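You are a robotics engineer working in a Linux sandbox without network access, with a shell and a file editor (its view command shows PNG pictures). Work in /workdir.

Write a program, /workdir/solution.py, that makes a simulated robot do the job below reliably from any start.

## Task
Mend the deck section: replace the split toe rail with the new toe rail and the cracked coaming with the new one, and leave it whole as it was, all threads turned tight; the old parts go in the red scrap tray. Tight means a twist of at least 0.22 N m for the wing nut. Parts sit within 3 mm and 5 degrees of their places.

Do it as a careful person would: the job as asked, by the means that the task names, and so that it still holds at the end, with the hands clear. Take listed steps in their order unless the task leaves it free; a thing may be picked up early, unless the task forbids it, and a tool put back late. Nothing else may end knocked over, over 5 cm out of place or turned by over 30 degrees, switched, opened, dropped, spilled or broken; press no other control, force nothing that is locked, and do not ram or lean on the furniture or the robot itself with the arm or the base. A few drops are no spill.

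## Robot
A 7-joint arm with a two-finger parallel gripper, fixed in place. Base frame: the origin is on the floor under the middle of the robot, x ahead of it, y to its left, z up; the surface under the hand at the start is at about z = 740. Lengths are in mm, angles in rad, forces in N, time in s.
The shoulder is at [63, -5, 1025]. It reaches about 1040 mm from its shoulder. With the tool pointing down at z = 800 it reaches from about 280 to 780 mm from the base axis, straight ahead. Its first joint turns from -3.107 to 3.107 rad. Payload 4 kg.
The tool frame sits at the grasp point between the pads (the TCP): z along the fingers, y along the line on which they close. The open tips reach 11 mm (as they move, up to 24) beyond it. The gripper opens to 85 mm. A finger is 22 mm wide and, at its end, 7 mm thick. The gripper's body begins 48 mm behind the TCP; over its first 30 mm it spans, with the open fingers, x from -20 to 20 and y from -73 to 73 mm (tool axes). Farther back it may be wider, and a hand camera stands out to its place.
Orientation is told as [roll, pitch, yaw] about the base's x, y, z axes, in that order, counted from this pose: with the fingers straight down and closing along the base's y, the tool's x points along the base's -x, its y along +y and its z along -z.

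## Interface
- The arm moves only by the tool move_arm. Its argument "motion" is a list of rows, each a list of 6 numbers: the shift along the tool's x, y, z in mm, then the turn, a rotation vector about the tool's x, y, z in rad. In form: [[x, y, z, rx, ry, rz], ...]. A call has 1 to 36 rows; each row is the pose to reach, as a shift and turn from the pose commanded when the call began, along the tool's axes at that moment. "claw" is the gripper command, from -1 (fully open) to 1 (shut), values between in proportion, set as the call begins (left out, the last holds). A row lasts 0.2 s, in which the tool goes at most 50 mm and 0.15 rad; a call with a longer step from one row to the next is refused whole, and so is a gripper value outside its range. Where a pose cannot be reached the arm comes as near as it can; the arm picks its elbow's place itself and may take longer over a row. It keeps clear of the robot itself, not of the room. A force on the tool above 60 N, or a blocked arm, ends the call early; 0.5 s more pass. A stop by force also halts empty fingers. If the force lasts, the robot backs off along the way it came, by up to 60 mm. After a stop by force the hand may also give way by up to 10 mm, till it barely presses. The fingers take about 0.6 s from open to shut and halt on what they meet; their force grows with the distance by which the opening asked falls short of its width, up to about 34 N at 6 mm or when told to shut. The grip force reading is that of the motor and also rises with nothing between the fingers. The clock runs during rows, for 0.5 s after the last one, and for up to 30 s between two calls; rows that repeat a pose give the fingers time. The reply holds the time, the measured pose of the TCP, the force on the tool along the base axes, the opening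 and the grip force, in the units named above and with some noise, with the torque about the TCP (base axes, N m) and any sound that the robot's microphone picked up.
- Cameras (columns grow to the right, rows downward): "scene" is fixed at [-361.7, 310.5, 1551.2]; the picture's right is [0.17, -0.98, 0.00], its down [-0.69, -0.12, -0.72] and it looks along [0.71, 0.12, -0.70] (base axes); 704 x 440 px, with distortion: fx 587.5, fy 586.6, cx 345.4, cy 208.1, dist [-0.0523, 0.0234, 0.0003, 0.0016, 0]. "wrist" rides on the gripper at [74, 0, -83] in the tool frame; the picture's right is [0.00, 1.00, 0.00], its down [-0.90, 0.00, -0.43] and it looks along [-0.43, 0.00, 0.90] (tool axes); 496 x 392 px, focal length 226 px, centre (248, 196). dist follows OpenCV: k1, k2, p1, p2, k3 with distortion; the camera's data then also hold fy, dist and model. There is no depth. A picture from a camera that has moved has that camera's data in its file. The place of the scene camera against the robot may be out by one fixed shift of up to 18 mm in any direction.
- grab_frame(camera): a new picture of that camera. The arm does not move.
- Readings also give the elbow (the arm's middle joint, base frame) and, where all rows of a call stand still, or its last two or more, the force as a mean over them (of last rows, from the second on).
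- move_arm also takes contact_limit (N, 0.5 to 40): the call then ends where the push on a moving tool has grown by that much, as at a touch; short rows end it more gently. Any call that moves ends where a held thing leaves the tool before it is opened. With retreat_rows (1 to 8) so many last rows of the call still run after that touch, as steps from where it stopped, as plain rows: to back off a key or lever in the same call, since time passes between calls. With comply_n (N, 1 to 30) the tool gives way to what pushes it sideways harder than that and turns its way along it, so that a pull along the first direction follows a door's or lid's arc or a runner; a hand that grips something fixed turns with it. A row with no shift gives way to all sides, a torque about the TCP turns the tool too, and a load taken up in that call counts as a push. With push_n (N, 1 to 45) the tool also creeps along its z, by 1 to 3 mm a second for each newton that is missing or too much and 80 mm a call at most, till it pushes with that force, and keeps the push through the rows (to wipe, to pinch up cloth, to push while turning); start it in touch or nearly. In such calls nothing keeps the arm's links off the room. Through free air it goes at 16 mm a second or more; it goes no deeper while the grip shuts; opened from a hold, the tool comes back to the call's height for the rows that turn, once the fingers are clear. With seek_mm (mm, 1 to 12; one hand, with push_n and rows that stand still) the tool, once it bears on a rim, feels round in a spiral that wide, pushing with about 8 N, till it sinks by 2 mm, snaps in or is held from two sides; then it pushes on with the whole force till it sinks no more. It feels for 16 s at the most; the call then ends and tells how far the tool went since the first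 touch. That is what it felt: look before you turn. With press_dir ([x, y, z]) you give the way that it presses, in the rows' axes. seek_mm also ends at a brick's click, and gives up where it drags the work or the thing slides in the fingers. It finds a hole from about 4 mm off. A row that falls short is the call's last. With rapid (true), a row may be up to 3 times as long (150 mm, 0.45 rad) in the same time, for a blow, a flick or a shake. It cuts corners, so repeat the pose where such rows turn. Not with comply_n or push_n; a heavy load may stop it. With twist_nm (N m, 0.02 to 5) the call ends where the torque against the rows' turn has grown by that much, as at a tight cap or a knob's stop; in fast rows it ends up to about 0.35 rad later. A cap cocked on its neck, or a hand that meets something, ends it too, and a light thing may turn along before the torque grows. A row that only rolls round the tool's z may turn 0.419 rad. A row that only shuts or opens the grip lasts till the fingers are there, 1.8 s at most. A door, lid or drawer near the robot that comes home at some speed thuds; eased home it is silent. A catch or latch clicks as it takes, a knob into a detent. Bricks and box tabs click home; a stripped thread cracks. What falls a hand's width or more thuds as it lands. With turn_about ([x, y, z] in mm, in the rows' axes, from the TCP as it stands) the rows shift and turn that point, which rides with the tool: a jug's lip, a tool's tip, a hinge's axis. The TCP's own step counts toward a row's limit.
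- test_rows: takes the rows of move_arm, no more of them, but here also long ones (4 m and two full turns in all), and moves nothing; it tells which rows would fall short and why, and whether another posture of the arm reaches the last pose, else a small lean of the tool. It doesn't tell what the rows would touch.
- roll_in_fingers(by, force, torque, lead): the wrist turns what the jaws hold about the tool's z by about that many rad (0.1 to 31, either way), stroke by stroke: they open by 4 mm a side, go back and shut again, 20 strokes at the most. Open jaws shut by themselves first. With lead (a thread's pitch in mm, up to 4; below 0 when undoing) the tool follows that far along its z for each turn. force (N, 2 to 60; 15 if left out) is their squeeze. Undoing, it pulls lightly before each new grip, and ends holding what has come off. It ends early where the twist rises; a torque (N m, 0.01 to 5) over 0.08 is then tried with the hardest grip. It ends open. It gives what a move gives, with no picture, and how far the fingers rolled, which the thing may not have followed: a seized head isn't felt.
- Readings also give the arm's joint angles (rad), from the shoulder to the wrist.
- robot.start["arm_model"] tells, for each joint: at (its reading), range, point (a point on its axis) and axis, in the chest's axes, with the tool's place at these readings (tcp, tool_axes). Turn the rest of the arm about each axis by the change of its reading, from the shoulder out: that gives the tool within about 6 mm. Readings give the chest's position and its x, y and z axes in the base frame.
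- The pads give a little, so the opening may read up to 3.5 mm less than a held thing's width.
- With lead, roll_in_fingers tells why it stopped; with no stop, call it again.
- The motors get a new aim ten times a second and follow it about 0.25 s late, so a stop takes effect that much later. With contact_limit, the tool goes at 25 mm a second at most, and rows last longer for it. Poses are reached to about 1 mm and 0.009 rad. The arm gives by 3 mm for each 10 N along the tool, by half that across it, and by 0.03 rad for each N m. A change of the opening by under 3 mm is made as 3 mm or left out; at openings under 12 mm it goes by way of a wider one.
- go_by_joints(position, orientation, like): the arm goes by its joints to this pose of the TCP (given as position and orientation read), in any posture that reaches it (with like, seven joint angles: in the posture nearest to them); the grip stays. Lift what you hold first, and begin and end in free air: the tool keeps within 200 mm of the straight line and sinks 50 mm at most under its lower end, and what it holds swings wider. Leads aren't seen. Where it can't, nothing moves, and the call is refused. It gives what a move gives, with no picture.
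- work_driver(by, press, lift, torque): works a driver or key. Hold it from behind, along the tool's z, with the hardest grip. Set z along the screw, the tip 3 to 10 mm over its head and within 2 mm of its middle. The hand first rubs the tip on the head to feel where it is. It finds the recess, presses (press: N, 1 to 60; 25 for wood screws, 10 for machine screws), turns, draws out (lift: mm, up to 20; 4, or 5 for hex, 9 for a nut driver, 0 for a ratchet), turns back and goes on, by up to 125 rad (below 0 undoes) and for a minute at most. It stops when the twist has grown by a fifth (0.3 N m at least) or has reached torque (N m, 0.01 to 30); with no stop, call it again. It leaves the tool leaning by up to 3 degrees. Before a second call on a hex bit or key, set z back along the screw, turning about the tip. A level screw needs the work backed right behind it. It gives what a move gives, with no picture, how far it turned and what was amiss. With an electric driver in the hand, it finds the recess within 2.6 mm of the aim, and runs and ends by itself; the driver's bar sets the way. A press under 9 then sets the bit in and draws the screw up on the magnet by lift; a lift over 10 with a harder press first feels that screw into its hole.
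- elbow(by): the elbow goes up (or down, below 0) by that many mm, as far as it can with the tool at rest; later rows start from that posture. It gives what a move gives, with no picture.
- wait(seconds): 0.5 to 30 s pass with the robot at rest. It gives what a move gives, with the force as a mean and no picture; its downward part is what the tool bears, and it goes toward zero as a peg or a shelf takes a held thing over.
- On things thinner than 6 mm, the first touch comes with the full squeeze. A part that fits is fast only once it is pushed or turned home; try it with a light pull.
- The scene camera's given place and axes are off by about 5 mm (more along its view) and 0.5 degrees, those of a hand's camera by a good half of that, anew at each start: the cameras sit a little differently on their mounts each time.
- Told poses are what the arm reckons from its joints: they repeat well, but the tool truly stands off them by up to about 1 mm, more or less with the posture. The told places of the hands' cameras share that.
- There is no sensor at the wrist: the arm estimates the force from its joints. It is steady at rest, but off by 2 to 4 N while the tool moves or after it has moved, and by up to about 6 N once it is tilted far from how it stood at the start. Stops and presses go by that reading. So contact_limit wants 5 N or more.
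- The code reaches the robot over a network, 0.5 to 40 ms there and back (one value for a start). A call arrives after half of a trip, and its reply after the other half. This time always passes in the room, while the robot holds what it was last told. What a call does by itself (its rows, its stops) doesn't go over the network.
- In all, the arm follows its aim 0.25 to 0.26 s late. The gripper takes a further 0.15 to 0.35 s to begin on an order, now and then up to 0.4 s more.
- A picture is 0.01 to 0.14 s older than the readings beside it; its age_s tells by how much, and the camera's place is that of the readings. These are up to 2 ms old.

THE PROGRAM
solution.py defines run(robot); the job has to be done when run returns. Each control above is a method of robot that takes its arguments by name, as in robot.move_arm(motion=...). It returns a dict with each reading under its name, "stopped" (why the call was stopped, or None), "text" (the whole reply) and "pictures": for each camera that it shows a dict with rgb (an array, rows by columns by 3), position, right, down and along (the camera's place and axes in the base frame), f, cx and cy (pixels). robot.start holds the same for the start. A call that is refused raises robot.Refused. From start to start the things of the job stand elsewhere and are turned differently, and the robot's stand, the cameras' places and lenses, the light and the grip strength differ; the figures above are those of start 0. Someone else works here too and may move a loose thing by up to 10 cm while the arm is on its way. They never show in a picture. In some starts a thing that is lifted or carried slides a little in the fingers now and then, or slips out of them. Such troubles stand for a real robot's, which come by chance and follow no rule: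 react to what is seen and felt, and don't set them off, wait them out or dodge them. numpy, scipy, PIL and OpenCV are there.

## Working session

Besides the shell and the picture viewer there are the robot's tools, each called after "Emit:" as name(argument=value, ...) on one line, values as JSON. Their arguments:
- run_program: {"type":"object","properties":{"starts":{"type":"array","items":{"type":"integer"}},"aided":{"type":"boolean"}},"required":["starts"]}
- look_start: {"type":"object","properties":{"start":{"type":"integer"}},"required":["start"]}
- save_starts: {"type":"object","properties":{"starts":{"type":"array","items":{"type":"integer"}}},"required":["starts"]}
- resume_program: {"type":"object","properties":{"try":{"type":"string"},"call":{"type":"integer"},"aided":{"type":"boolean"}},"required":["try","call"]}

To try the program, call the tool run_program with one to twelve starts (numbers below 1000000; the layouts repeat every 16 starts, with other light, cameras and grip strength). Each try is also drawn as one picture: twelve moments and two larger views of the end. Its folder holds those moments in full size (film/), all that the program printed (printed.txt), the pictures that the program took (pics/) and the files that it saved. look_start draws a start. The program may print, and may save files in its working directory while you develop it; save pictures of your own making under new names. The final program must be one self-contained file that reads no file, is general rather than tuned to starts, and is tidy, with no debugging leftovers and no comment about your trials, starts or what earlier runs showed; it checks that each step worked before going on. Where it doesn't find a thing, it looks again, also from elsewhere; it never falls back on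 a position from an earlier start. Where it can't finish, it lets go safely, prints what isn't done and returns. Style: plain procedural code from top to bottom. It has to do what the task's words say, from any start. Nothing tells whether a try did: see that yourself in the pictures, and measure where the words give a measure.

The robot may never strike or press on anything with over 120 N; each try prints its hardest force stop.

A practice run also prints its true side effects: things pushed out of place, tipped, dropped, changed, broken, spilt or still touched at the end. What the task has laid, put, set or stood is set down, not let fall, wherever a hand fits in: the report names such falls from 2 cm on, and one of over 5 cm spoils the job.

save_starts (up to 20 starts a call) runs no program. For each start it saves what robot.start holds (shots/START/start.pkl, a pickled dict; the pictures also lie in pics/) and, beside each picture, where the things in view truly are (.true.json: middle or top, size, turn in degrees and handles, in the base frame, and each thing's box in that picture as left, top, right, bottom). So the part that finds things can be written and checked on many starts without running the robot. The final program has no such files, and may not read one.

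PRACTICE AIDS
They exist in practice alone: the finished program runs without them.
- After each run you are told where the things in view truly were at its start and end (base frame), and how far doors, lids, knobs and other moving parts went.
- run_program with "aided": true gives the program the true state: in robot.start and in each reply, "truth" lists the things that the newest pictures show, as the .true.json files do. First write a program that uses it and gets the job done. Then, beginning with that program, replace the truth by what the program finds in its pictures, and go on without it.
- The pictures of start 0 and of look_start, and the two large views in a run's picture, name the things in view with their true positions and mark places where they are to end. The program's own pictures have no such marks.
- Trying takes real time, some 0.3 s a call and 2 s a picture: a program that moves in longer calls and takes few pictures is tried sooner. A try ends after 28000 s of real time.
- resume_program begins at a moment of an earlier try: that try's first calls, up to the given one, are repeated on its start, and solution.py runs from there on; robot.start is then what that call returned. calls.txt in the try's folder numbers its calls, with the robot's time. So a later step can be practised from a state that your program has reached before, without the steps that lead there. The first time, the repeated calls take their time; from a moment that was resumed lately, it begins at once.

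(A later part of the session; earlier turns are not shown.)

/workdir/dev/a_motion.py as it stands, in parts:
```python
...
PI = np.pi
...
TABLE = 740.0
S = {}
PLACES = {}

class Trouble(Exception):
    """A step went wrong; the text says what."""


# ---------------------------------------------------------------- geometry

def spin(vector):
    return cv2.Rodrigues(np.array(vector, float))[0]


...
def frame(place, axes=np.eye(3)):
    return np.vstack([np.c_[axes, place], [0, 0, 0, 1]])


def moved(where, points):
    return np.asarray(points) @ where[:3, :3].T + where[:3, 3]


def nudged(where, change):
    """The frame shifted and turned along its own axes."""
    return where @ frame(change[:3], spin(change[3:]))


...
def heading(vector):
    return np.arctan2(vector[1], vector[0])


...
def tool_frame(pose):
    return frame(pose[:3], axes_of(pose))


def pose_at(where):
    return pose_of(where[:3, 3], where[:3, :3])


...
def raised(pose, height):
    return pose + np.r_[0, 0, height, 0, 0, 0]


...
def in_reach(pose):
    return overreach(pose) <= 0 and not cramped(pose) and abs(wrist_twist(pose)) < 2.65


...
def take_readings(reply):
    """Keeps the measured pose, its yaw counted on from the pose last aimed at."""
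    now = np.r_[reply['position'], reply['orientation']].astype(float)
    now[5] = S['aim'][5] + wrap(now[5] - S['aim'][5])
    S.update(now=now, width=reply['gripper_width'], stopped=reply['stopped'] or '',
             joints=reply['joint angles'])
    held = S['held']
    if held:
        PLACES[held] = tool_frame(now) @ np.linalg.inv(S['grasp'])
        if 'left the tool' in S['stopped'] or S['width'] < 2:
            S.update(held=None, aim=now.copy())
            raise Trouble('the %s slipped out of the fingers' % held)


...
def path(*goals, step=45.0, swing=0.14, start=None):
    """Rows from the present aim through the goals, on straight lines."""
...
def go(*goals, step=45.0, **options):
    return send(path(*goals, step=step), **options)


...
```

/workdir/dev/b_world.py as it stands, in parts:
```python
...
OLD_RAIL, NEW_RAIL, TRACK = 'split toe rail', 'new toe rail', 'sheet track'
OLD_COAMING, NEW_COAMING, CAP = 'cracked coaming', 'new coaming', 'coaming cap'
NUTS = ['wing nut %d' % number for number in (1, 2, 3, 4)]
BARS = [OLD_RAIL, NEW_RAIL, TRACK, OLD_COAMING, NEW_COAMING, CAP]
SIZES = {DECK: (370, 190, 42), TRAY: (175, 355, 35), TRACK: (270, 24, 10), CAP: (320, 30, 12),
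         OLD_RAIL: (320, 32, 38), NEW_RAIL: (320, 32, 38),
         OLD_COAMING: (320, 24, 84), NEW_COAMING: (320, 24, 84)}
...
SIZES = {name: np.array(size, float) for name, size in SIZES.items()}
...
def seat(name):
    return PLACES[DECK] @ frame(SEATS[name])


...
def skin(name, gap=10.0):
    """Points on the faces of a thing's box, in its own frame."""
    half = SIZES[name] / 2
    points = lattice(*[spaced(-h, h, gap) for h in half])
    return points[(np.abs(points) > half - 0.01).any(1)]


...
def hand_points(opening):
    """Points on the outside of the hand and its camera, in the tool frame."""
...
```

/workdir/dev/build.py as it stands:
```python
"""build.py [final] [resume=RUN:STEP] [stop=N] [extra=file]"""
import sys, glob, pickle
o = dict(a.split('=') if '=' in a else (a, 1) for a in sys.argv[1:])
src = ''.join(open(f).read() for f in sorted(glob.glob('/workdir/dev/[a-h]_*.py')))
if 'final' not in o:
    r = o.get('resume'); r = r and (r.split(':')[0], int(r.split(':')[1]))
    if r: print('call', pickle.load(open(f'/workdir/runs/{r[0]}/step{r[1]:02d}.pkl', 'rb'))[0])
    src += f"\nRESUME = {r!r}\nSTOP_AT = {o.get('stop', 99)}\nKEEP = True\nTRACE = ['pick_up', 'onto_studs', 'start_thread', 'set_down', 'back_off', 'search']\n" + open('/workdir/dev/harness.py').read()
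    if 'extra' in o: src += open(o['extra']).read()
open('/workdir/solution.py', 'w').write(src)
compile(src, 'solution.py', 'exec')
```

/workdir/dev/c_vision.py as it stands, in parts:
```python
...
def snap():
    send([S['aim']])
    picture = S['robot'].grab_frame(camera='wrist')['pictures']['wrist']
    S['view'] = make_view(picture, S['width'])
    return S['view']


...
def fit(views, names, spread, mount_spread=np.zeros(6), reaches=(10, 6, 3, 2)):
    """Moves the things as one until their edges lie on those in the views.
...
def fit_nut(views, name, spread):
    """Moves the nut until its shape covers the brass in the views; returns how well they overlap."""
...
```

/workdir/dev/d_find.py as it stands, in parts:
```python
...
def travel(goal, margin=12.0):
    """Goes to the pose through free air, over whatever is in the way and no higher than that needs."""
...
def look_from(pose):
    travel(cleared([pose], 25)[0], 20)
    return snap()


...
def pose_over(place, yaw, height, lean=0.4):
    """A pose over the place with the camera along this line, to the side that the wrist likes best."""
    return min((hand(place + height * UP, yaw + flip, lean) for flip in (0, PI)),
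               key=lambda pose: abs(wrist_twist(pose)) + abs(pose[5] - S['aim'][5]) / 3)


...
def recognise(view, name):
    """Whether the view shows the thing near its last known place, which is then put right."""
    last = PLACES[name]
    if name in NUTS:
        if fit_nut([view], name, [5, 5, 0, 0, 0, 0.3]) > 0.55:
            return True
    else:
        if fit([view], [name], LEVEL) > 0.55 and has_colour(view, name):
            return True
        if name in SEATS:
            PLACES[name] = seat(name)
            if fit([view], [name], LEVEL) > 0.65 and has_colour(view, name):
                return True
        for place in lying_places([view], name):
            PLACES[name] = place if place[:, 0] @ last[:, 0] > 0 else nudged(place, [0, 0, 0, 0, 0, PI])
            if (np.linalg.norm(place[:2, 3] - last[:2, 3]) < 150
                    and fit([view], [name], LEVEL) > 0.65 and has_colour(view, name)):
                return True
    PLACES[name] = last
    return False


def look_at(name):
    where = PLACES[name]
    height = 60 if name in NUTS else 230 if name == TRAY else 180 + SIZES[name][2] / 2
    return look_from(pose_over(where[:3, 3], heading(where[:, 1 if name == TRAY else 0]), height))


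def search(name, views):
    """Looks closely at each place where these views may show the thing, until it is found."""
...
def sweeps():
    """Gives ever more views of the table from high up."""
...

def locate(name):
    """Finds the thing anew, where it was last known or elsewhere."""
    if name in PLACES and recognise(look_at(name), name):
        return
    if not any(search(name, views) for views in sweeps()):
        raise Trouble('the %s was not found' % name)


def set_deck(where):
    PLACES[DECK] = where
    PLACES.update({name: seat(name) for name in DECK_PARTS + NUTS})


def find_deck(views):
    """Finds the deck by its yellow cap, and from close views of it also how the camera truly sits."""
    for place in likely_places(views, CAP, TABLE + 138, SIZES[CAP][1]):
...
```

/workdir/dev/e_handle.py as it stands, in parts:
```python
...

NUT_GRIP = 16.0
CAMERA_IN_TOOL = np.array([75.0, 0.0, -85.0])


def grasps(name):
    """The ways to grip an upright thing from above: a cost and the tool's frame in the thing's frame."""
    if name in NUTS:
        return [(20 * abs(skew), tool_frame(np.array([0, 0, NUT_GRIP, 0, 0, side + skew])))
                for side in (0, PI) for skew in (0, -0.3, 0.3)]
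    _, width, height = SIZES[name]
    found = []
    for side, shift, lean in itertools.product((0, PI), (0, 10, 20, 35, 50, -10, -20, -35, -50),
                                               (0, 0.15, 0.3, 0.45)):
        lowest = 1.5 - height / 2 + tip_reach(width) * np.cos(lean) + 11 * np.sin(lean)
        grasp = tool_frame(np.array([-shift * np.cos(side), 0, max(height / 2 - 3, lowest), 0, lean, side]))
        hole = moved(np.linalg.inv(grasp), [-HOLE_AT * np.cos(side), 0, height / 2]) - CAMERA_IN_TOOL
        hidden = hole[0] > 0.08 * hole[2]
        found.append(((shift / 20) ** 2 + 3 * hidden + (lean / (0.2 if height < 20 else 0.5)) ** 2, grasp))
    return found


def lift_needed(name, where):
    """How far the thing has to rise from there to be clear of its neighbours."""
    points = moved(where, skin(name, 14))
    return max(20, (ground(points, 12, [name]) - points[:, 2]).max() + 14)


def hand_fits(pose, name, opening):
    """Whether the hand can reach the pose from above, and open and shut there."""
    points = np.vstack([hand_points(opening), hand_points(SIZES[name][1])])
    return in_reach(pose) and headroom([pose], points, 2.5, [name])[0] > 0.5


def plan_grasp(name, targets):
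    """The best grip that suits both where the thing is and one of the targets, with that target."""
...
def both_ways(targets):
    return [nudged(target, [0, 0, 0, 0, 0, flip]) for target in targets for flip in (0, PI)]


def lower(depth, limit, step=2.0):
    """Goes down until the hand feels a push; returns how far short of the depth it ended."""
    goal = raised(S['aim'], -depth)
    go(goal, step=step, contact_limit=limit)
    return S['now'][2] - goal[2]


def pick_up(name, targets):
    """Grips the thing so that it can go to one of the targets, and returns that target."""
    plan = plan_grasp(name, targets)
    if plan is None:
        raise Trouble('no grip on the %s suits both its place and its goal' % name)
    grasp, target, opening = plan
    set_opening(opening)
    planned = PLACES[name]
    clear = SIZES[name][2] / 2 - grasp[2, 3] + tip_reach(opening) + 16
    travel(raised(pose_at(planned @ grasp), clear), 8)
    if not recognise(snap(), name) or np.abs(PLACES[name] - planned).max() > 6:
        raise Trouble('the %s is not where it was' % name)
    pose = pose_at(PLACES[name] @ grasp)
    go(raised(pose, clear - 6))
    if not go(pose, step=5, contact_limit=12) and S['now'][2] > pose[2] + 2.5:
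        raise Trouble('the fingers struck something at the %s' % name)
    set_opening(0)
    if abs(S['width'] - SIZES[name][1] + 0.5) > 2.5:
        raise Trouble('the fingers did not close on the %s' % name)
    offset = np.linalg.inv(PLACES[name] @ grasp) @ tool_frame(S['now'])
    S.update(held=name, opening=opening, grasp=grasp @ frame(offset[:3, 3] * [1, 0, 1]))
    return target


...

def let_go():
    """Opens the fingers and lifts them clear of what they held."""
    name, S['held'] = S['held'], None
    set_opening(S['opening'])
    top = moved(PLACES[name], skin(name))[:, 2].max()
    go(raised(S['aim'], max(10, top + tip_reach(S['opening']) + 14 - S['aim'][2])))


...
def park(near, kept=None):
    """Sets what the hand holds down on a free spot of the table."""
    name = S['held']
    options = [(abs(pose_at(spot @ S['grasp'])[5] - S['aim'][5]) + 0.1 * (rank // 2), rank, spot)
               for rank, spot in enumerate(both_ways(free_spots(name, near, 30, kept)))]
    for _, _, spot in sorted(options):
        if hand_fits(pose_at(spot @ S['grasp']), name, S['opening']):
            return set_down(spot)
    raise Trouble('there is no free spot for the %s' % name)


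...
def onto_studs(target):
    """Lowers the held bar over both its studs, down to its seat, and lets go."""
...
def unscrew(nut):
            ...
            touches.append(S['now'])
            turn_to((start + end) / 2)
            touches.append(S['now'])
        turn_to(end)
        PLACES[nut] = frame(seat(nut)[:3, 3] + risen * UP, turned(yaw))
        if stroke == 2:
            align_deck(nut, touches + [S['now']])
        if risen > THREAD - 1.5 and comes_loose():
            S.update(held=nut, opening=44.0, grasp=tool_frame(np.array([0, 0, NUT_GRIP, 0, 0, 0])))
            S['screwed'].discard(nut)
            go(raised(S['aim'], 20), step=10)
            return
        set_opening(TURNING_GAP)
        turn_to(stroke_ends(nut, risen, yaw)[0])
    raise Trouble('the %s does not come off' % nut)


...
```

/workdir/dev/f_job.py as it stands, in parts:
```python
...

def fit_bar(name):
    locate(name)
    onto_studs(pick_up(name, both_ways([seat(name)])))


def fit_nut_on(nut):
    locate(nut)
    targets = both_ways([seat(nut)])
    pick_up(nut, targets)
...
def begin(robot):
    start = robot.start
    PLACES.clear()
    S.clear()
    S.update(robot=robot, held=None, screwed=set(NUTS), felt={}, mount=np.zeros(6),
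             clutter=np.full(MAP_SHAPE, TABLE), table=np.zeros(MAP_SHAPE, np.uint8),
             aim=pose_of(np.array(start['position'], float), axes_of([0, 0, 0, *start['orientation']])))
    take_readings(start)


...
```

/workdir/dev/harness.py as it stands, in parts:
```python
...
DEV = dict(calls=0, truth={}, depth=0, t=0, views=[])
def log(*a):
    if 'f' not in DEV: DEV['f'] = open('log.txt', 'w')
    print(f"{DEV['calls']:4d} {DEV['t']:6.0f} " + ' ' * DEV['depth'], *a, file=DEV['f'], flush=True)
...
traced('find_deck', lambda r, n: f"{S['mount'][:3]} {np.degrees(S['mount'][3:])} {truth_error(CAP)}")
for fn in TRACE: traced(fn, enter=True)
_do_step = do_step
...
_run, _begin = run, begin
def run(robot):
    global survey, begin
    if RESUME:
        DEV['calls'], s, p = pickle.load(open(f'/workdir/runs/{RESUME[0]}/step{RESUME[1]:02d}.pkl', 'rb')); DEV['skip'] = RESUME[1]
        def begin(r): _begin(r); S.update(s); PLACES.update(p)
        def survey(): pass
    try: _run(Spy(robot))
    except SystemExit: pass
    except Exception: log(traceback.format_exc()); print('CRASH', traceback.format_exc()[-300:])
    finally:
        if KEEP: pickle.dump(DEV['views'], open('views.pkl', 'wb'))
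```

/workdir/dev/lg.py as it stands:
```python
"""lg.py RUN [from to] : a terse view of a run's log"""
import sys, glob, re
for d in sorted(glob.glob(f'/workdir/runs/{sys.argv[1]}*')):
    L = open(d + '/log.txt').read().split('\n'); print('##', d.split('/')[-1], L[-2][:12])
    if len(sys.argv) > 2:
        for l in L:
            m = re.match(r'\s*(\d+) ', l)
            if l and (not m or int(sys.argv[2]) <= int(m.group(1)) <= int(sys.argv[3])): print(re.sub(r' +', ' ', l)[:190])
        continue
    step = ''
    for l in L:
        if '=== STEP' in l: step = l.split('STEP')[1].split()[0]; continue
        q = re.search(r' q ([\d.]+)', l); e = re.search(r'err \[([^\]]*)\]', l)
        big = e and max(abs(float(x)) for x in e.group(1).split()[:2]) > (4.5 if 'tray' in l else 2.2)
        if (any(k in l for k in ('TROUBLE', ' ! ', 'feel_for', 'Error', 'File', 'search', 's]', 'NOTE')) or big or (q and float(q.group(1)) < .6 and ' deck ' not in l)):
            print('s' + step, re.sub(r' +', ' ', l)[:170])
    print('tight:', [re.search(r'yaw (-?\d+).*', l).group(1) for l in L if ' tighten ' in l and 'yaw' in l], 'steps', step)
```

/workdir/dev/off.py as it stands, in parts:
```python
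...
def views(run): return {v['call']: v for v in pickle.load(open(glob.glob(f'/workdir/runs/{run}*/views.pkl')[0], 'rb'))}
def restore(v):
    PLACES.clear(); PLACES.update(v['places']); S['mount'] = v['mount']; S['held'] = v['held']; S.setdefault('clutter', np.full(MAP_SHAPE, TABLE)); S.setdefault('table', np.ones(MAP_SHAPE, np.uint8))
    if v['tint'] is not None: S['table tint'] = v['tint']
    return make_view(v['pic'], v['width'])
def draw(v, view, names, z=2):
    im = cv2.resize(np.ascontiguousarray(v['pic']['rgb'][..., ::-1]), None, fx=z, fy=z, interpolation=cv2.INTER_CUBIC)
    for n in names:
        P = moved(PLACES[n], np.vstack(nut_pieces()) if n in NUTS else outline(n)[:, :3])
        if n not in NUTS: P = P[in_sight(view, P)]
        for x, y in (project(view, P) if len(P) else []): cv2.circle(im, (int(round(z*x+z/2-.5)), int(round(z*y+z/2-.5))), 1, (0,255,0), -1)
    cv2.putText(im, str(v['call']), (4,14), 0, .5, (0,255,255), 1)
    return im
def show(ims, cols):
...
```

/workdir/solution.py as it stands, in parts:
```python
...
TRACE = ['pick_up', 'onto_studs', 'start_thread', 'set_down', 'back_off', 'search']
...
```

```bash
cd /workdir; python dev/lg.py 017 | grep -v File
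```

```text
## 017_start1 
s6  258 434 ! move_arm stopped in row 5: the held thing left the tool; the commanded pose is [609.6, 329.0, 845.7] w 0.0 []
s6  258 434 TROUBLE start_thread the wing nut 1 slipped out of the fingers
s6  263 0 fit_nut wing nut 1 q 0.41 at [111.2 150.2 69.1] yaw -22 up 1.00 err [12.9 -2.2 79.1] -0.1 tilt 0 
s6  272 0 > search wing nut 1
s6  if not any(search(name, views) for views in sweeps()):
s6  if not any(search(name, views) for views in sweeps()):
s6  layer = seen_from_above(views, [likeness(view, name) for view in views], height, 0.3) - 0.3
s6 KeyError: 'wing nut 1'
tight: [] steps 6
## 017_start4 
s6  310 562 ! move_arm stopped in row 10: the torque grew by the amount asked; the commanded [471.5, 330.1, 857.2] w 14.4 []
s6  311 565 ! move_arm stopped in row 5: the torque grew by the amount asked; the commanded p [471.4, 330.1, 857.3] w 14.9 []
s7  326 589 ! move_arm stopped in row 2: it sank and bears again, or is held from two sides; [331.1, 470.4, 864.4] w 15.6 []
s7  326 589 feel_for_holes wing nut 2 at [-98.7 -57.2 87. ] yaw 0 up 1.00 err [ 1.7 -0.4 -0. ] 0.0 tilt 0 
s7  377 710 ! move_arm stopped in row 13: the torque grew by the amount asked; the commanded [330.1, 471.7, 857.0] w 14.9 []
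s7  378 711 ! move_arm stopped in row 3: the torque grew by the amount asked; the commanded p [330.0, 471.7, 857.1] w 14.4 []
s12  579 0 fit new coaming q 0.00 at [ -1.4 52.7 186.7] yaw -180 up 1.00 err [-30.3 0.3 5. ] 0.0 tilt 54 
s12  579 0 fit new coaming q 0.25 at [ 10.6 53. 178.5] yaw -180 up 0.99 err [-41.7 0. -8. ] 0.1 tilt 54 
s12  579 0 fit new coaming q 0.00 at [-13.4 52.7 186.8] yaw -180 up 1.00 err [-18.3 0.3 5. ] 0.0 tilt 54 
s12  581 1083 lower new coaming short 16.0 w 24.0 touch at [ -0.7 53. 180.7] yaw -180 up 1.00 err [-31. -0.1 5.8] 0.1 tilt 54 
s12  582 1100 feel_for_holes new coaming at [ 2.6 58. 180.9] yaw -178 up 1.00 err [-31.4 0.1 4.5] 0.8 tilt 56 
s12  586 0 fit new coaming q 0.00 at [ 3.7 54.2 186.9] yaw 180 up 1.00 err [-32.7 0. 4.3] -0.1 tilt 57 
s12  586 0 fit new coaming q 0.00 at [ 15.7 54.2 187.1] yaw 180 up 1.00 err [-44.7 0. 4.3] -0.1 tilt 57 
s12  586 0 fit new coaming q 0.00 at [ -8.3 54.2 186.7] yaw 180 up 1.00 err [-20.7 0. 4.3] -0.1 tilt 57 
s12  588 1106 lower new coaming short 17.6 w 24.0 touch at [ 2.2 53.8 181.5] yaw 180 up 1.00 err [-32.6 0.4 4. ] -0.1 tilt 56 
s12  589 1123 feel_for_holes new coaming at [ -1.9 58.3 178.9] yaw -179 up 1.00 err [-30.5 0.2 3.9] 1.3 tilt 53 
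s12  593 0 fit new coaming q 0.00 at [ 1.9 54. 190. ] yaw 180 up 1.00 err [-32.2 0.3 3.7] -0.0 tilt 55 
s12  593 0 fit new coaming q 0.07 at [ 16.7 54.5 178.4] yaw 179 up 0.99 err [-45.7 -0.5 -13.3] -0.5 tilt 55 
s12  593 0 fit new coaming q 0.00 at [-10.1 54. 189.9] yaw 180 up 1.00 err [-20.2 0.3 3.7] -0.0 tilt 55 
s12  595 1129 lower new coaming short 18.6 w 24.0 touch at [ 1.1 53.8 180.1] yaw 180 up 1.00 err [-31.5 0.4 3.8] -0.1 tilt 55 
s12  596 1146 feel_for_holes new coaming at [ 3.4 58.5 179.9] yaw -179 up 1.00 err [-31.6 -0.1 3.3] 1.1 tilt 56 
s12  597 1147 TROUBLE onto_studs the new coaming does not go over its studs
s12  598 1153 TROUBLE set_down the arm was stopped on its way: it fell short
s12  598 1153 TROUBLE back_off the arm was stopped on its way: it fell short
tight: ['-64', '-69'] steps 12
```

View /workdir/runs/017_start4/film.png

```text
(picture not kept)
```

```bash
cd /workdir && python dev/lg.py 017_start4 560 579; grep -h plan_grasp runs/017_start4/log.txt | cut -c1-150; python dev/lg.py 017_start4 245 330 | grep -v '>'; tail -22 runs/017_start4/calls.txt | cut -c1-150 | head -5
```

```text
## 017_start4 
 561 1056 lower cracked coaming short 5.6 w 24.0 touch at [351.2 36.4 23.1] yaw -90 up 1.00 err [-0.1 0.4 -1.9] -0.2 tilt 0 
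 566 0 fit cracked coaming q 1.00 at [351.2 35.6 25. ] yaw -90 up 1.00 err [ 1.4 -0.3 0. ] -0.3 tilt 0 
 566 0 === STEP 12 fit_bar new coaming
 569 0 fit new coaming q 0.97 at [-355.2 159.5 21. ] yaw 134 up 1.00 err [-0. -0.3 0. ] -0.1 tilt 0 
 569 0 > pick_up new coaming
 569 0 plan_grasp new coaming shift [10. 0. 39.] lean 0.45 open 48.0 twist 0.3 1.5 
 573 0 fit new coaming q 1.00 at [-355.8 159.5 21. ] yaw 134 up 1.00 err [0.4 0.1 0. ] -0.0 tilt 0 
 576 1073 > onto_studs new coaming
 579 0 fit new coaming q 0.00 at [ -1.4 52.7 186.7] yaw -180 up 1.00 err [-30.3 0.3 5. ] 0.0 tilt 54 
 579 0 fit new coaming q 0.25 at [ 10.6 53. 178.5] yaw -180 up 0.99 err [-41.7 0. -8. ] 0.1 tilt 54 
 579 0 fit new coaming q 0.00 at [-13.4 52.7 186.8] yaw -180 up 1.00 err [-18.3 0.3 5. ] 0.0 tilt 54 
 File "solution.py", line 1189, in do_step
 return step(name)
 File "solution.py", line 1160, in fit_bar
 onto_studs(pick_up(name, both_ways([seat(name)])))
 ~~~~~~~~~~^^^^^^^^^^^^^^^^^^^^^^^^^^^^^^^^^^^^^^^^
 File "solution.py", line 1253, in g
 try: r = f(*a, **k)
 ~^^^^^^^^^
 File "solution.py", line 1003, in onto_studs
 raise Trouble('the %s does not go over its studs' % name)
<run_path>.Trouble: the new coaming does not go over its studs
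During handling of the above exception, another exception occurred:
Traceback (most recent call last):
 File "solution.py", line 1287, in run
 try: _run(Spy(robot))
 ~~~~^^^^^^^^^^^^
 File "solution.py", line 1210, in run
 do_step(step, name)
 ~~~~~~~^^^^^^^^^^^^
 File "solution.py", line 1279, in do_step
 return _do_step(step, name)
 File "solution.py", line 1192, in do_step
 back_off()
 ~~~~~~~~^^
 File "solution.py", line 1253, in g
 try: r = f(*a, **k)
 ~^^^^^^^^^
 File "solution.py", line 1174, in back_off
 park(S['aim'][:3])
 ~~~~^^^^^^^^^^^^^^
 File "solution.py", line 957, in park
 return set_down(spot)
 File "solution.py", line 1253, in g
 try: r = f(*a, **k)
 ~^^^^^^^^^
 File "solution.py", line 912, in set_down
 carry_to(target)
 ~~~~~~~~^^^^^^^^
 File "solution.py", line 895, in carry_to
 travel(raised(pose_at(target @ S['grasp']), height))
 ~~~~~~^^^^^^^^^^^^^^^^^^^^^^^^^^^^^^^^^^^^^^^^^^^^^^
 File "solution.py", line 639, in travel
 raise Trouble('the arm was stopped on its way: ' + S['stopped'])
<run_path>.Trouble: the arm was stopped on its way: it fell short
 170      0   plan_grasp sheet track shift [-20.    0.   20.5] lean 0.00 open 48.0 twist 1.5 1.6 
 190      0   plan_grasp split toe rail shift [-20.   0.  16.] lean 0.00 open 56.0 twist 1.4 0.4 
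 214      0   plan_grasp new toe rail shift [20.  0. 16.] lean 0.00 open 56.0 twist 0.9 1.5 
 232      0   plan_grasp sheet track shift [-20.    0.   20.5] lean 0.00 open 48.0 twist 1.6 1.5 
 250      0   plan_grasp wing nut 1 shift [ 0.  0. 16.] lean 0.00 open 41.0 twist 0.7 1.7 
 316      0   plan_grasp wing nut 2 shift [ 0.  0. 16.] lean 0.00 open 41.0 twist 0.6 1.3 
 525      0   plan_grasp coaming cap shift [-20.    0.   19.2] lean 0.00 open 54.0 twist 1.5 0.9 
 545      0   plan_grasp cracked coaming shift [-20.   0.  39.] lean 0.00 open 48.0 twist 1.5 0.4 
 569      0   plan_grasp new coaming shift [10.  0. 39.] lean 0.45 open 48.0 twist 0.3 1.5 
## 017_start4 
 245 422 lower sheet track short 5.7 w 24.0 at [ 0.3 -56.8 64.8] yaw 0 up 1.00 err [-1.1 -0. 0.8] 0.1 tilt 0 
 247 425 === STEP 6 fit_nut_on wing nut 1
 250 0 fit_nut wing nut 1 q 0.70 at [-249.3 -49.5 -10.5] yaw -23 up 1.00 err [ 1.3 -0.7 -0.5] 0.1 tilt 0 
 250 0 plan_grasp wing nut 1 shift [ 0. 0. 16.] lean 0.00 open 41.0 twist 0.7 1.7 
 254 0 fit_nut wing nut 1 q 0.79 at [-249. -49.6 -10.5] yaw -23 up 1.00 err [ 1.6 -0.7 -0.5] -0.0 tilt 0 
 259 444 lower wing nut 1 short 5.0 w 16.1 touch at [101. -56.9 87.1] yaw -0 up 1.00 err [ 0.5 -0.2 0.1] -1.3 tilt 0 
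 310 562 ! move_arm stopped in row 10: the torque grew by the amount asked; the commanded [471.5, 330.1, 857.2] w 14.4 []
 311 565 ! move_arm stopped in row 5: the torque grew by the amount asked; the commanded p [471.4, 330.1, 857.3] w 14.9 []
 313 568 tighten wing nut 1 at [100. -57. 79.5] yaw -64 up 1.00 err [ 0.1 -0.6 0.5] -24.6 tilt 0 
 313 568 === STEP 7 fit_nut_on wing nut 2
 316 0 fit_nut wing nut 2 q 0.69 at [-300. -8.5 -10.5] yaw -23 up 1.00 err [ 1.5 -0.6 -0.5] -0.8 tilt 0 
 316 0 plan_grasp wing nut 2 shift [ 0. 0. 16.] lean 0.00 open 41.0 twist 0.6 1.3 
 320 0 fit_nut wing nut 2 q 0.79 at [-299.6 -8.5 -10.5] yaw -23 up 1.00 err [ 1.9 -0.4 -0.5] -1.5 tilt 0 
 325 587 lower wing nut 2 short 11.0 w 15.6 touch at [-99.4 -56.6 93.1] yaw 0 up 1.00 err [ 1.7 -0.5 0.1] -1.0 tilt 0 
 326 589 ! move_arm stopped in row 2: it sank and bears again, or is held from two sides; [331.1, 470.4, 864.4] w 15.6 []
 326 589 feel_for_holes wing nut 2 at [-98.7 -57.2 87. ] yaw 0 up 1.00 err [ 1.7 -0.4 -0. ] 0.0 tilt 0 
 File "solution.py", line 1189, in do_step
 return step(name)
 File "solution.py", line 1160, in fit_bar
 onto_studs(pick_up(name, both_ways([seat(name)])))
 ~~~~~~~~~~^^^^^^^^^^^^^^^^^^^^^^^^^^^^^^^^^^^^^^^^
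 File "solution.py", line 1253, in g
 try: r = f(*a, **k)
 ~^^^^^^^^^
 File "solution.py", line 1003, in onto_studs
 raise Trouble('the %s does not go over its studs' % name)
During handling of the above exception, another exception occurred:
Traceback (most recent call last):
 File "solution.py", line 1287, in run
 try: _run(Spy(robot))
 ~~~~^^^^^^^^^^^^
 File "solution.py", line 1210, in run
 do_step(step, name)
 ~~~~~~~^^^^^^^^^^^^
 File "solution.py", line 1279, in do_step
 return _do_step(step, name)
 File "solution.py", line 1192, in do_step
 back_off()
 ~~~~~~~~^^
 File "solution.py", line 1253, in g
 try: r = f(*a, **k)
 ~^^^^^^^^^
 File "solution.py", line 1174, in back_off
 park(S['aim'][:3])
 ~~~~^^^^^^^^^^^^^^
 File "solution.py", line 957, in park
 return set_down(spot)
 File "solution.py", line 1253, in g
 try: r = f(*a, **k)
 ~^^^^^^^^^
 File "solution.py", line 912, in set_down
 carry_to(target)
 ~~~~~~~~^^^^^^^^
 File "solution.py", line 895, in carry_to
 travel(raised(pose_at(target @ S['grasp']), height))
 ~~~~~~^^^^^^^^^^^^^^^^^^^^^^^^^^^^^^^^^^^^^^^^^^^^^^
 File "solution.py", line 639, in travel
 raise Trouble('the arm was stopped on its way: ' + S['stopped'])
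577 1078.5 s move_arm
578 1079.3 s move_arm
579 1079.3 s grab_frame
580 1080.1 s move_arm
581 1082.6 s move_arm
```

```bash
cd /workdir && sed -i "s/if l and (not m or int/if l and (m and int/" dev/lg.py && cat > /tmp/t.py <<'EOF'
exec(open('/workdir/dev/off.py').read())
V=views('017_start4'); ims=[]
for c in (573,579,593):
    v=V[c]; view=restore(v); ims.append(draw(v,view,[NEW_COAMING],z=1))
    print(c, v['pic']['position'], [t for t in v['truth'] if t['name']=='new coaming'])
V=views('017_start1')
for c in sorted(V)[-6:-3]:
    v=V[c]; view=restore(v); ims.append(draw(v,view,[],z=1)); print(c,[ (t['centre'],t['tilt']) for t in v['truth'] if t['name']=='wing nut'])
show(ims,3)
EOF
python /tmp/t.py; sed -n 250,259p runs/017_start1/calls.txt; sed -n 574,578p runs/017_start4/calls.txt
```

```text
573 [302.3 845.5 973.3] [{'name': 'new coaming', 'centre': [302.0, 805.0, 782.0], 'size': [320.0, 24.0, 84.0], 'yaw': 89.0, 'tilt': 0, 'foot_top_z': [740.0, 824.0]}]
579 [ 449.2  507.1 1099.6] [{'name': 'new coaming', 'centre': [456.0, 501.0, 943.0], 'size': [320.0, 24.0, 84.0], 'yaw': 135.0, 'tilt': 54, 'foot_top_z': [788.0, 1097.0]}]
593 [ 450.3  506.8 1102.3] [{'name': 'new coaming', 'centre': [458.0, 501.0, 947.0], 'size': [320.0, 24.0, 84.0], 'yaw': 135.0, 'tilt': 55, 'foot_top_z': [792.0, 1102.0]}]
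250 [([480.0, 479.0, 751.0], 0), ([620.0, 338.0, 751.0], 0), ([408.0, 408.0, 888.0], 0), ([549.0, 267.0, 888.0], 0)]
254 [([480.0, 479.0, 751.0], 0), ([620.0, 338.0, 751.0], 0), ([408.0, 408.0, 888.0], 0), ([549.0, 267.0, 888.0], 0)]
263 [([480.0, 479.0, 751.0], 0), ([623.0, 340.0, 751.0], 0), ([408.0, 408.0, 888.0], 0), ([549.0, 267.0, 888.0], 0)]
250 425.0 s grab_frame
251 426.2 s move_arm
252 427.8 s move_arm
253 428.5 s move_arm
254 428.6 s grab_frame
255 429.4 s move_arm
256 431.3 s move_arm
257 432.4 s move_arm
258 433.9 s move_arm
259 435.2 s move_arm
574 1069.7 s move_arm
575 1071.8 s move_arm
576 1073.2 s move_arm
577 1078.5 s move_arm
578 1079.3 s move_arm
```

View /tmp/m.png

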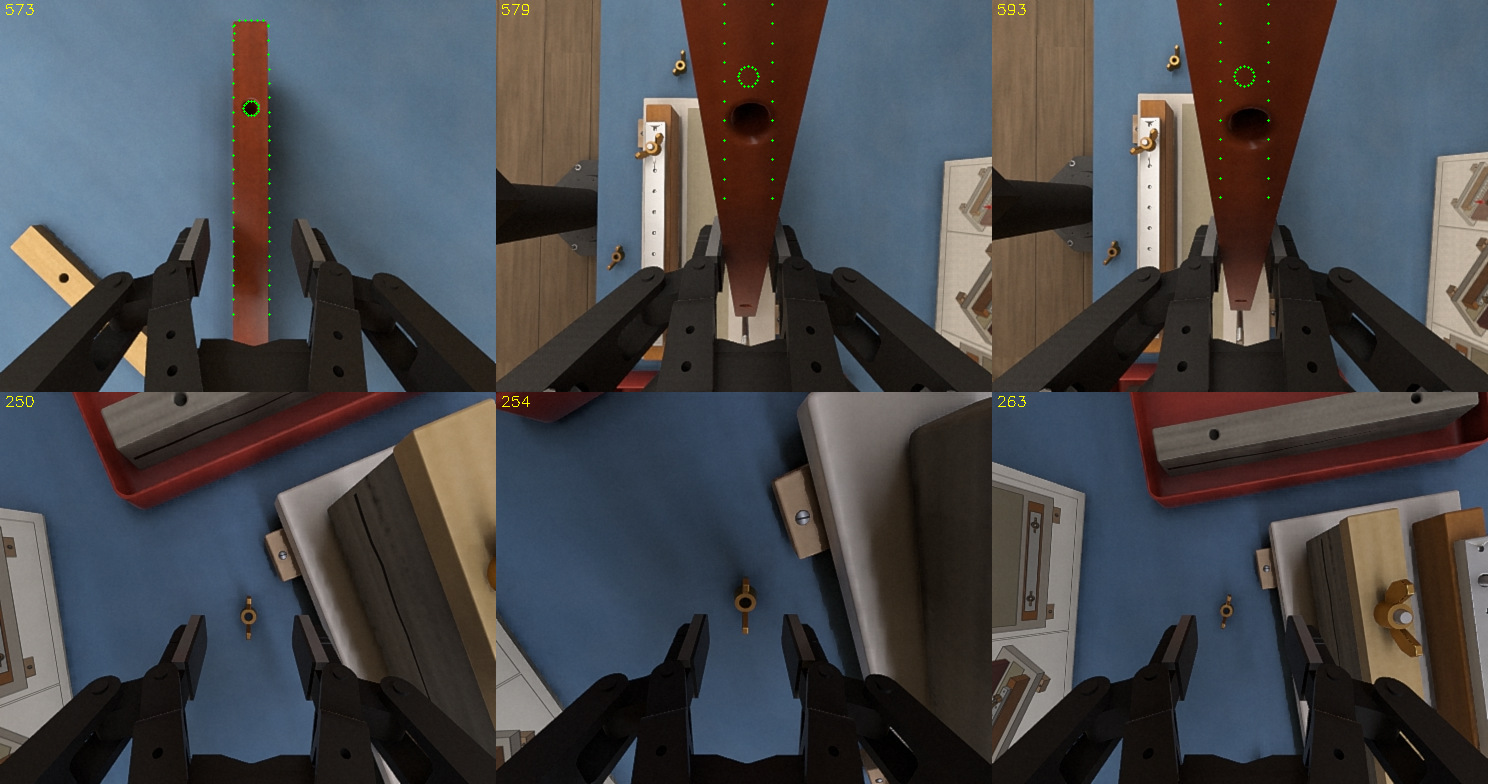

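```bash
cd /workdir && cat > /tmp/e1.py <<'EOF'
import sys; sys.path.insert(0,'/workdir/dev'); from ed import *
sub("""            S.update(held=None, aim=now.copy())
            raise""", """            S.update(held=None, aim=now.copy())
            S['fallen'].add(held)
            raise""")
sub("screwed=set(NUTS), felt={},", "screwed=set(NUTS), fallen=set(), rested={}, felt={},")
put('''
def pivoted(angle):
    """The held thing's frame in the tool's frame, had it tipped this far between the pads."""
    pads = frame([0, 0, 10])
    return pads @ frame(np.zeros(3), spin([0, angle, 0])) @ np.linalg.inv(pads) @ np.linalg.inv(S['grasp'])


def riding_points():
    """The hand and what it holds, with room for that to tip, as points in the tool frame."""
    points = [hand_points(S['width'])]
    if S['held']:
        points += [moved(pivoted(angle), skin(S['held'], 16)) for angle in (-S['sway'], S['sway'])]
    return np.vstack(points)


def check_in_hand():
    """Looks how the held bar sits between the fingers, where it may have slid or tipped."""
    name = S['held']
    view, before, best = snap(), PLACES[name], (0.55, 0, PLACES[name])
    for rank, (angle, shift) in enumerate(itertools.product((0, 0.15, -0.15, 0.35, -0.35, 0.6, -0.6, 0.9, -0.9),
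                                                            (0, -12, 12))):
        PLACES[name] = nudged(tool_frame(S['now']) @ pivoted(angle), [shift, 0, 0, 0, 0, 0])
        best = max(best, (fit([view], [name], [6, 1, 6, 0, 0.06, 0.01], reaches=(16, 10, 6, 3, 2)), -rank - 1,
                          PLACES[name]))
        if best[0] > 0.75:
            break
    slide = np.linalg.inv(before) @ best[2]
    tip = Rotation.from_matrix(slide[:3, :3]).as_rotvec()[1]
    PLACES[name] = before
    if abs(tip) > 0.13:
        S['sway'] = abs(tip) + SWAY
        return False
    PLACES[name] = nudged(before, [slide[0, 3], 0, slide[2, 3], 0, tip if abs(tip) > 0.018 else 0, 0])
    S.update(grasp=np.linalg.inv(PLACES[name]) @ tool_frame(S['now']), sway=SWAY)
    return True


def carry_to(target):
    """Brings the held thing over the target, clear of all that stands there; tells whether it hangs level."""
    name = S['held']
    height = lift_needed(name, target)
    travel(raised(pose_at(target @ S['grasp']), height + SIZES[name][0] / 2 * np.sin(S['sway'] - SWAY / 2)))
    level = name in NUTS or check_in_hand()
    if level:
        go(raised(pose_at(target @ S['grasp']), height))
    return level
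''')
sub("""    S.update(held=name, opening=opening, grasp=grasp @ frame(offset[:3, 3] * [1, 0, 1]))
    return target""", """    S['rested'][name] = PLACES[name]
    S.update(held=name, opening=opening, grasp=grasp @ frame(offset[:3, 3] * [1, 0, 1]), sway=SWAY)
    go(raised(S['aim'], lift_needed(name, PLACES[name])), step=15)
    if name in BARS and not check_in_hand():
        raise Trouble('the %s tipped in the fingers' % name)
    return target""")
sub("NUT_GRIP = 16.0\n", "NUT_GRIP = 16.0\nSWAY = 0.14\n")
sub("S.update(held=nut, opening=44.0, grasp", "S.update(held=nut, opening=44.0, sway=SWAY, grasp")
sub("""        carry_to(target)
        lower(height() - over + 9, 14)""", """        if not carry_to(target):
            raise Trouble('the %s tipped in the fingers' % name)
        lower(height() - over + 9, 14)""")
sub("""        hidden = hole[0] > 0.08 * hole[2]
        found.append(((shift / 20) ** 2 + 3 * hidden + (lean / (0.2 if height < 20 else 0.5)) ** 2, grasp))""",
"""        hidden = hole[0] > 0.19 * hole[2]
        found.append(((shift * height / 500) ** 2 + (shift / 30) ** 2 + 3 * hidden
                      + (lean / (0.2 if height < 20 else 0.5)) ** 2, grasp))""")
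sub("""    let_go()
    PLACES[name] = target


def free_spots""", """    let_go()
    PLACES[name] = S['rested'][name] = target


def free_spots""")
sub("""        if fit_nut([view], name, [5, 5, 0, 0, 0, 0.3]) > 0.55:
            return True""", """        if fit_nut([view], name, [5, 5, 0, 0, 0, 0.3]) > 0.55:
            rested = S['rested'].get(name, PLACES[name])[:3, 3]
            if np.linalg.norm(rested - PLACES[name][:3, 3]) < 2.5:
                PLACES[name][:3, 3] = rested
            return True""")
put('''
def locate(name):
    """Finds the thing anew, where it was last known or elsewhere."""
    if name in S['fallen']:
        S['fallen'].discard(name)
        dropped = PLACES[name].copy()
        dropped[2, 3] = TABLE + 30
        for yaw, lean in ((0, 0.4), (PI / 2, 0.2), (-PI / 2, 0.2)):
            look_from(pose_over(dropped[:3, 3], heading(dropped[:, 0]) + yaw, 230, lean))
        PLACES[name] = S['rested'].pop(name, seat(name))
    if name in PLACES and recognise(look_at(name), name):
        return
    if name in NUTS or not any(search(name, views) for views in sweeps()):
        raise Lost('the %s was not found' % name)
''')
sub('''class Trouble(Exception):
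    """A step went wrong; the text says what."""
''', '''class Trouble(Exception):
    """A step went wrong; the text says what."""


class Lost(Exception):
    """A thing cannot be found."""
''')
put('''
def fit_bar(name):
    locate(name)
    targets = [seat(name)]
    if name in (NEW_RAIL, NEW_COAMING) or not plan_grasp(name, targets):
        targets = both_ways(targets)
    onto_studs(pick_up(name, targets))
''')
sub("""        if hand_fits(pose_at(spot @ S['grasp']), name, S['opening']):""", """        pose = pose_at(spot @ S['grasp'])
        if in_reach(raised(pose, 50)) and hand_fits(pose, name, S['opening']):""")
s=open('/workdir/dev/harness.py').read()
s=s.replace("for fn in TRACE:", """_send = send
def send(poses, *a, **k):
    r = _send(poses, *a, **k)
    if S['stopped'] == 'it fell short': log('NOTE fell short', poses[-1], S['now'], np.array(S['joints']), DEV['reply']['force'])
    return r
for fn in TRACE:""")
s=s.replace("print('CRASH', traceback.format_exc()[-300:])", "print('CRASH', traceback.format_exc()[-100:])")
open('/workdir/dev/harness.py','w').write(s)
s=open('/workdir/dev/lg.py').read().replace("'File', ","'Lost', ").replace("        if '=== STEP'","        if not re.match(r'\\s*\\d+ |\\S', l) or 'torque grew' in l or 'it sank' in l: continue\n        if '=== STEP'")
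open('/workdir/dev/lg.py','w').write(s)
s=open('/workdir/dev/harness.py').read().replace("_begin(r); S.update(s)","_begin(r); aim, now = S['aim'], S['now']; S.update(s)")
open('/workdir/dev/harness.py','w').write(s)
EOF
python /tmp/e1.py && python dev/build.py resume=017_start4:12
```

```text
call 566
```

Emit:
resume_program(try="017_start4", call=566, aided=true)

```text
start 4: the program ran to its end; ended at 1440 s after 191 calls; force stops 0; side effects: none; picture: runs/018_start4/film.png
truly, at the start (base frame, mm): new toe rail middle [181.0, 524.0, 759.0], turned -52.0 degrees; sheet track middle [401.0, 401.0, 825.0], turned -45.0 degrees; new coaming middle [302.0, 805.0, 782.0], turned 89.0 degrees; coaming cap middle [479.0, 479.0, 872.0], turned -45.0 degrees; wing nut middle [330.0, 472.0, 840.0], turned -45.0 degrees; wing nut middle [472.0, 330.0, 840.0], turned -45.0 degrees; wing nut middle [408.0, 549.0, 888.0], turned -45.0 degrees; wing nut middle [549.0, 408.0, 888.0], turned -45.0 degrees; split toe rail middle [401.0, 401.0, 801.0], turned -45.0 degrees; cracked coaming middle [479.0, 479.0, 824.0], turned -45.0 degrees; red scrap tray top [689.0, 244.0, 744.0], turned -45.0 degrees
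truly, at the end (base frame, mm): new toe rail middle [401.0, 401.0, 801.0], turned -45.0 degrees; sheet track middle [402.0, 400.0, 825.0], turned -45.0 degrees; new coaming middle [479.0, 478.0, 824.0], turned 135.0 degrees; coaming cap middle [479.0, 479.0, 872.0], turned -45.0 degrees; wing nut middle [330.0, 472.0, 840.0], turned 89.0 degrees; wing nut middle [472.0, 330.0, 840.0], turned 96.0 degrees; wing nut middle [408.0, 549.0, 888.0], turned 88.0 degrees; wing nut middle [549.0, 408.0, 888.0], turned -89.0 degrees; split toe rail middle [664.0, 270.0, 763.0], turned -135.0 degrees; cracked coaming middle [716.0, 219.0, 786.0], turned -135.0 degrees; red scrap tray top [689.0, 244.0, 744.0], turned -45.0 degrees; red scrap tray middle [689.0, 244.0, 757.0], turned -45.0 degrees
```

```bash
cd /workdir && python dev/lg.py 018 566 600 | grep -v '>'; python dev/lg.py 018; python dev/build.py
```

```text
## 018_start4  756   1437 
 566 0 === STEP 12 fit_bar new coaming
 569 0 fit new coaming q 0.97 at [-354.9 159.4 21. ] yaw 134 up 1.00 err [-0.3 -0.5 0. ] -0.0 tilt 0 
 569 0 plan_grasp new coaming shift [-0. 0. 39.] lean 0.45 open 48.0 twist 0.3 1.5 
 573 0 fit new coaming q 1.00 at [-355.4 159.5 21. ] yaw 134 up 1.00 err [ 0.1 -0.2 0. ] 0.1 tilt 0 
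 579 0 fit new coaming q 1.00 at [-356.8 160.8 39.6] yaw 134 up 1.00 err [ 1. -0.2 -2.4] 0.2 tilt 0 
 582 0 fit new coaming q 1.00 at [ 0.8 53.4 198.9] yaw 180 up 1.00 err [ 0.6 0.2 -2.1] -0.4 tilt 0 
 584 1086 lower new coaming short -0.5 w 24.0 at [ -0.3 53.5 163.3] yaw -180 up 1.00 err [ 0.4 0.1 -1.7] 0.4 tilt 0 
 585 1091 lower new coaming short 3.0 w 24.0 at [-0. 53.2 61.5] yaw -180 up 1.00 err [ 0.8 -0.3 -1.6] 0.3 tilt 0 
 587 1094 === STEP 13 fit_bar coaming cap
 590 0 fit coaming cap q 1.00 at [-359. 4.3 -15. ] yaw 0 up 1.00 err [ 0.2 -0.2 0. ] 0.2 tilt 0 
 590 0 plan_grasp coaming cap shift [-10. 0. 19.2] lean 0.00 open 54.0 twist 1.0 1.5 
 590 0 plan_grasp coaming cap shift [-10. 0. 19.2] lean 0.00 open 54.0 twist 1.0 1.5 
 594 0 fit coaming cap q 1.00 at [-359.7 4.4 -15. ] yaw 0 up 1.00 err [-0.5 -0. 0. ] 0.2 tilt 0 
 600 0 fit coaming cap q 1.00 at [-359.9 4.1 5.8] yaw 0 up 1.00 err [-0.7 -0.3 0.9] 0.4 tilt 0 
## 018_start4  756   1437 
s13  612 0 fit coaming cap q 0.00 at [ -9.2 53.8 164.9] yaw -0 up 1.00 err [-9.2 0.2 8. ] -0.1 tilt 0 
s13  612 0 fit coaming cap q 0.00 at [ 12. 53.1 162.2] yaw -0 up 1.00 err [12. -0.5 5.1] -0.0 tilt 0 
s13  612 0 fit coaming cap q 0.00 at [-12.4 53.2 162.4] yaw -0 up 0.99 err [-13.1 -0.5 3.5] -0.0 tilt 0 
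s13  612 0 fit coaming cap q 0.00 at [ 11.4 53.1 159. ] yaw -0 up 0.99 err [10.9 -0.5 3.5] -0.0 tilt 0 
s13  615 1132 NOTE fell short [473. 484.1 882.3 0. 0.1 -0.8] [473.1 484.8 889.8 0. 0.1 -0.8] [ 0.5 1.1 -0.9 0.9 0.7 1.4 1.2] [-0.7, 0.1, 12.2]
s13  616 1133 NOTE fell short [473.1 484.8 881.6 0. 0.1 -0.8] [473.2 484.7 889.6 0. 0.1 -0.8] [ 0.5 1.1 -0.9 0.9 0.7 1.4 1.2] [-2.4, -2.9, 23.2]
s13  619 1137 NOTE fell short [473.2 484.7 909. 0. 0.1 -0.8] [473.2 484.3 892.9 0. 0.1 -0.8] [ 0.5 1.1 -0.9 0.9 0.7 1.4 1.2] [0.0, 0.6, -0.4]
s15  702 1311 feel_for_holes wing nut 4 at [-98.2 53. 135. ] yaw -0 up 1.00 err [1.4 0.1 0. ] -0.1 tilt 0 
tight: ['-66', '-71'] steps 15
```

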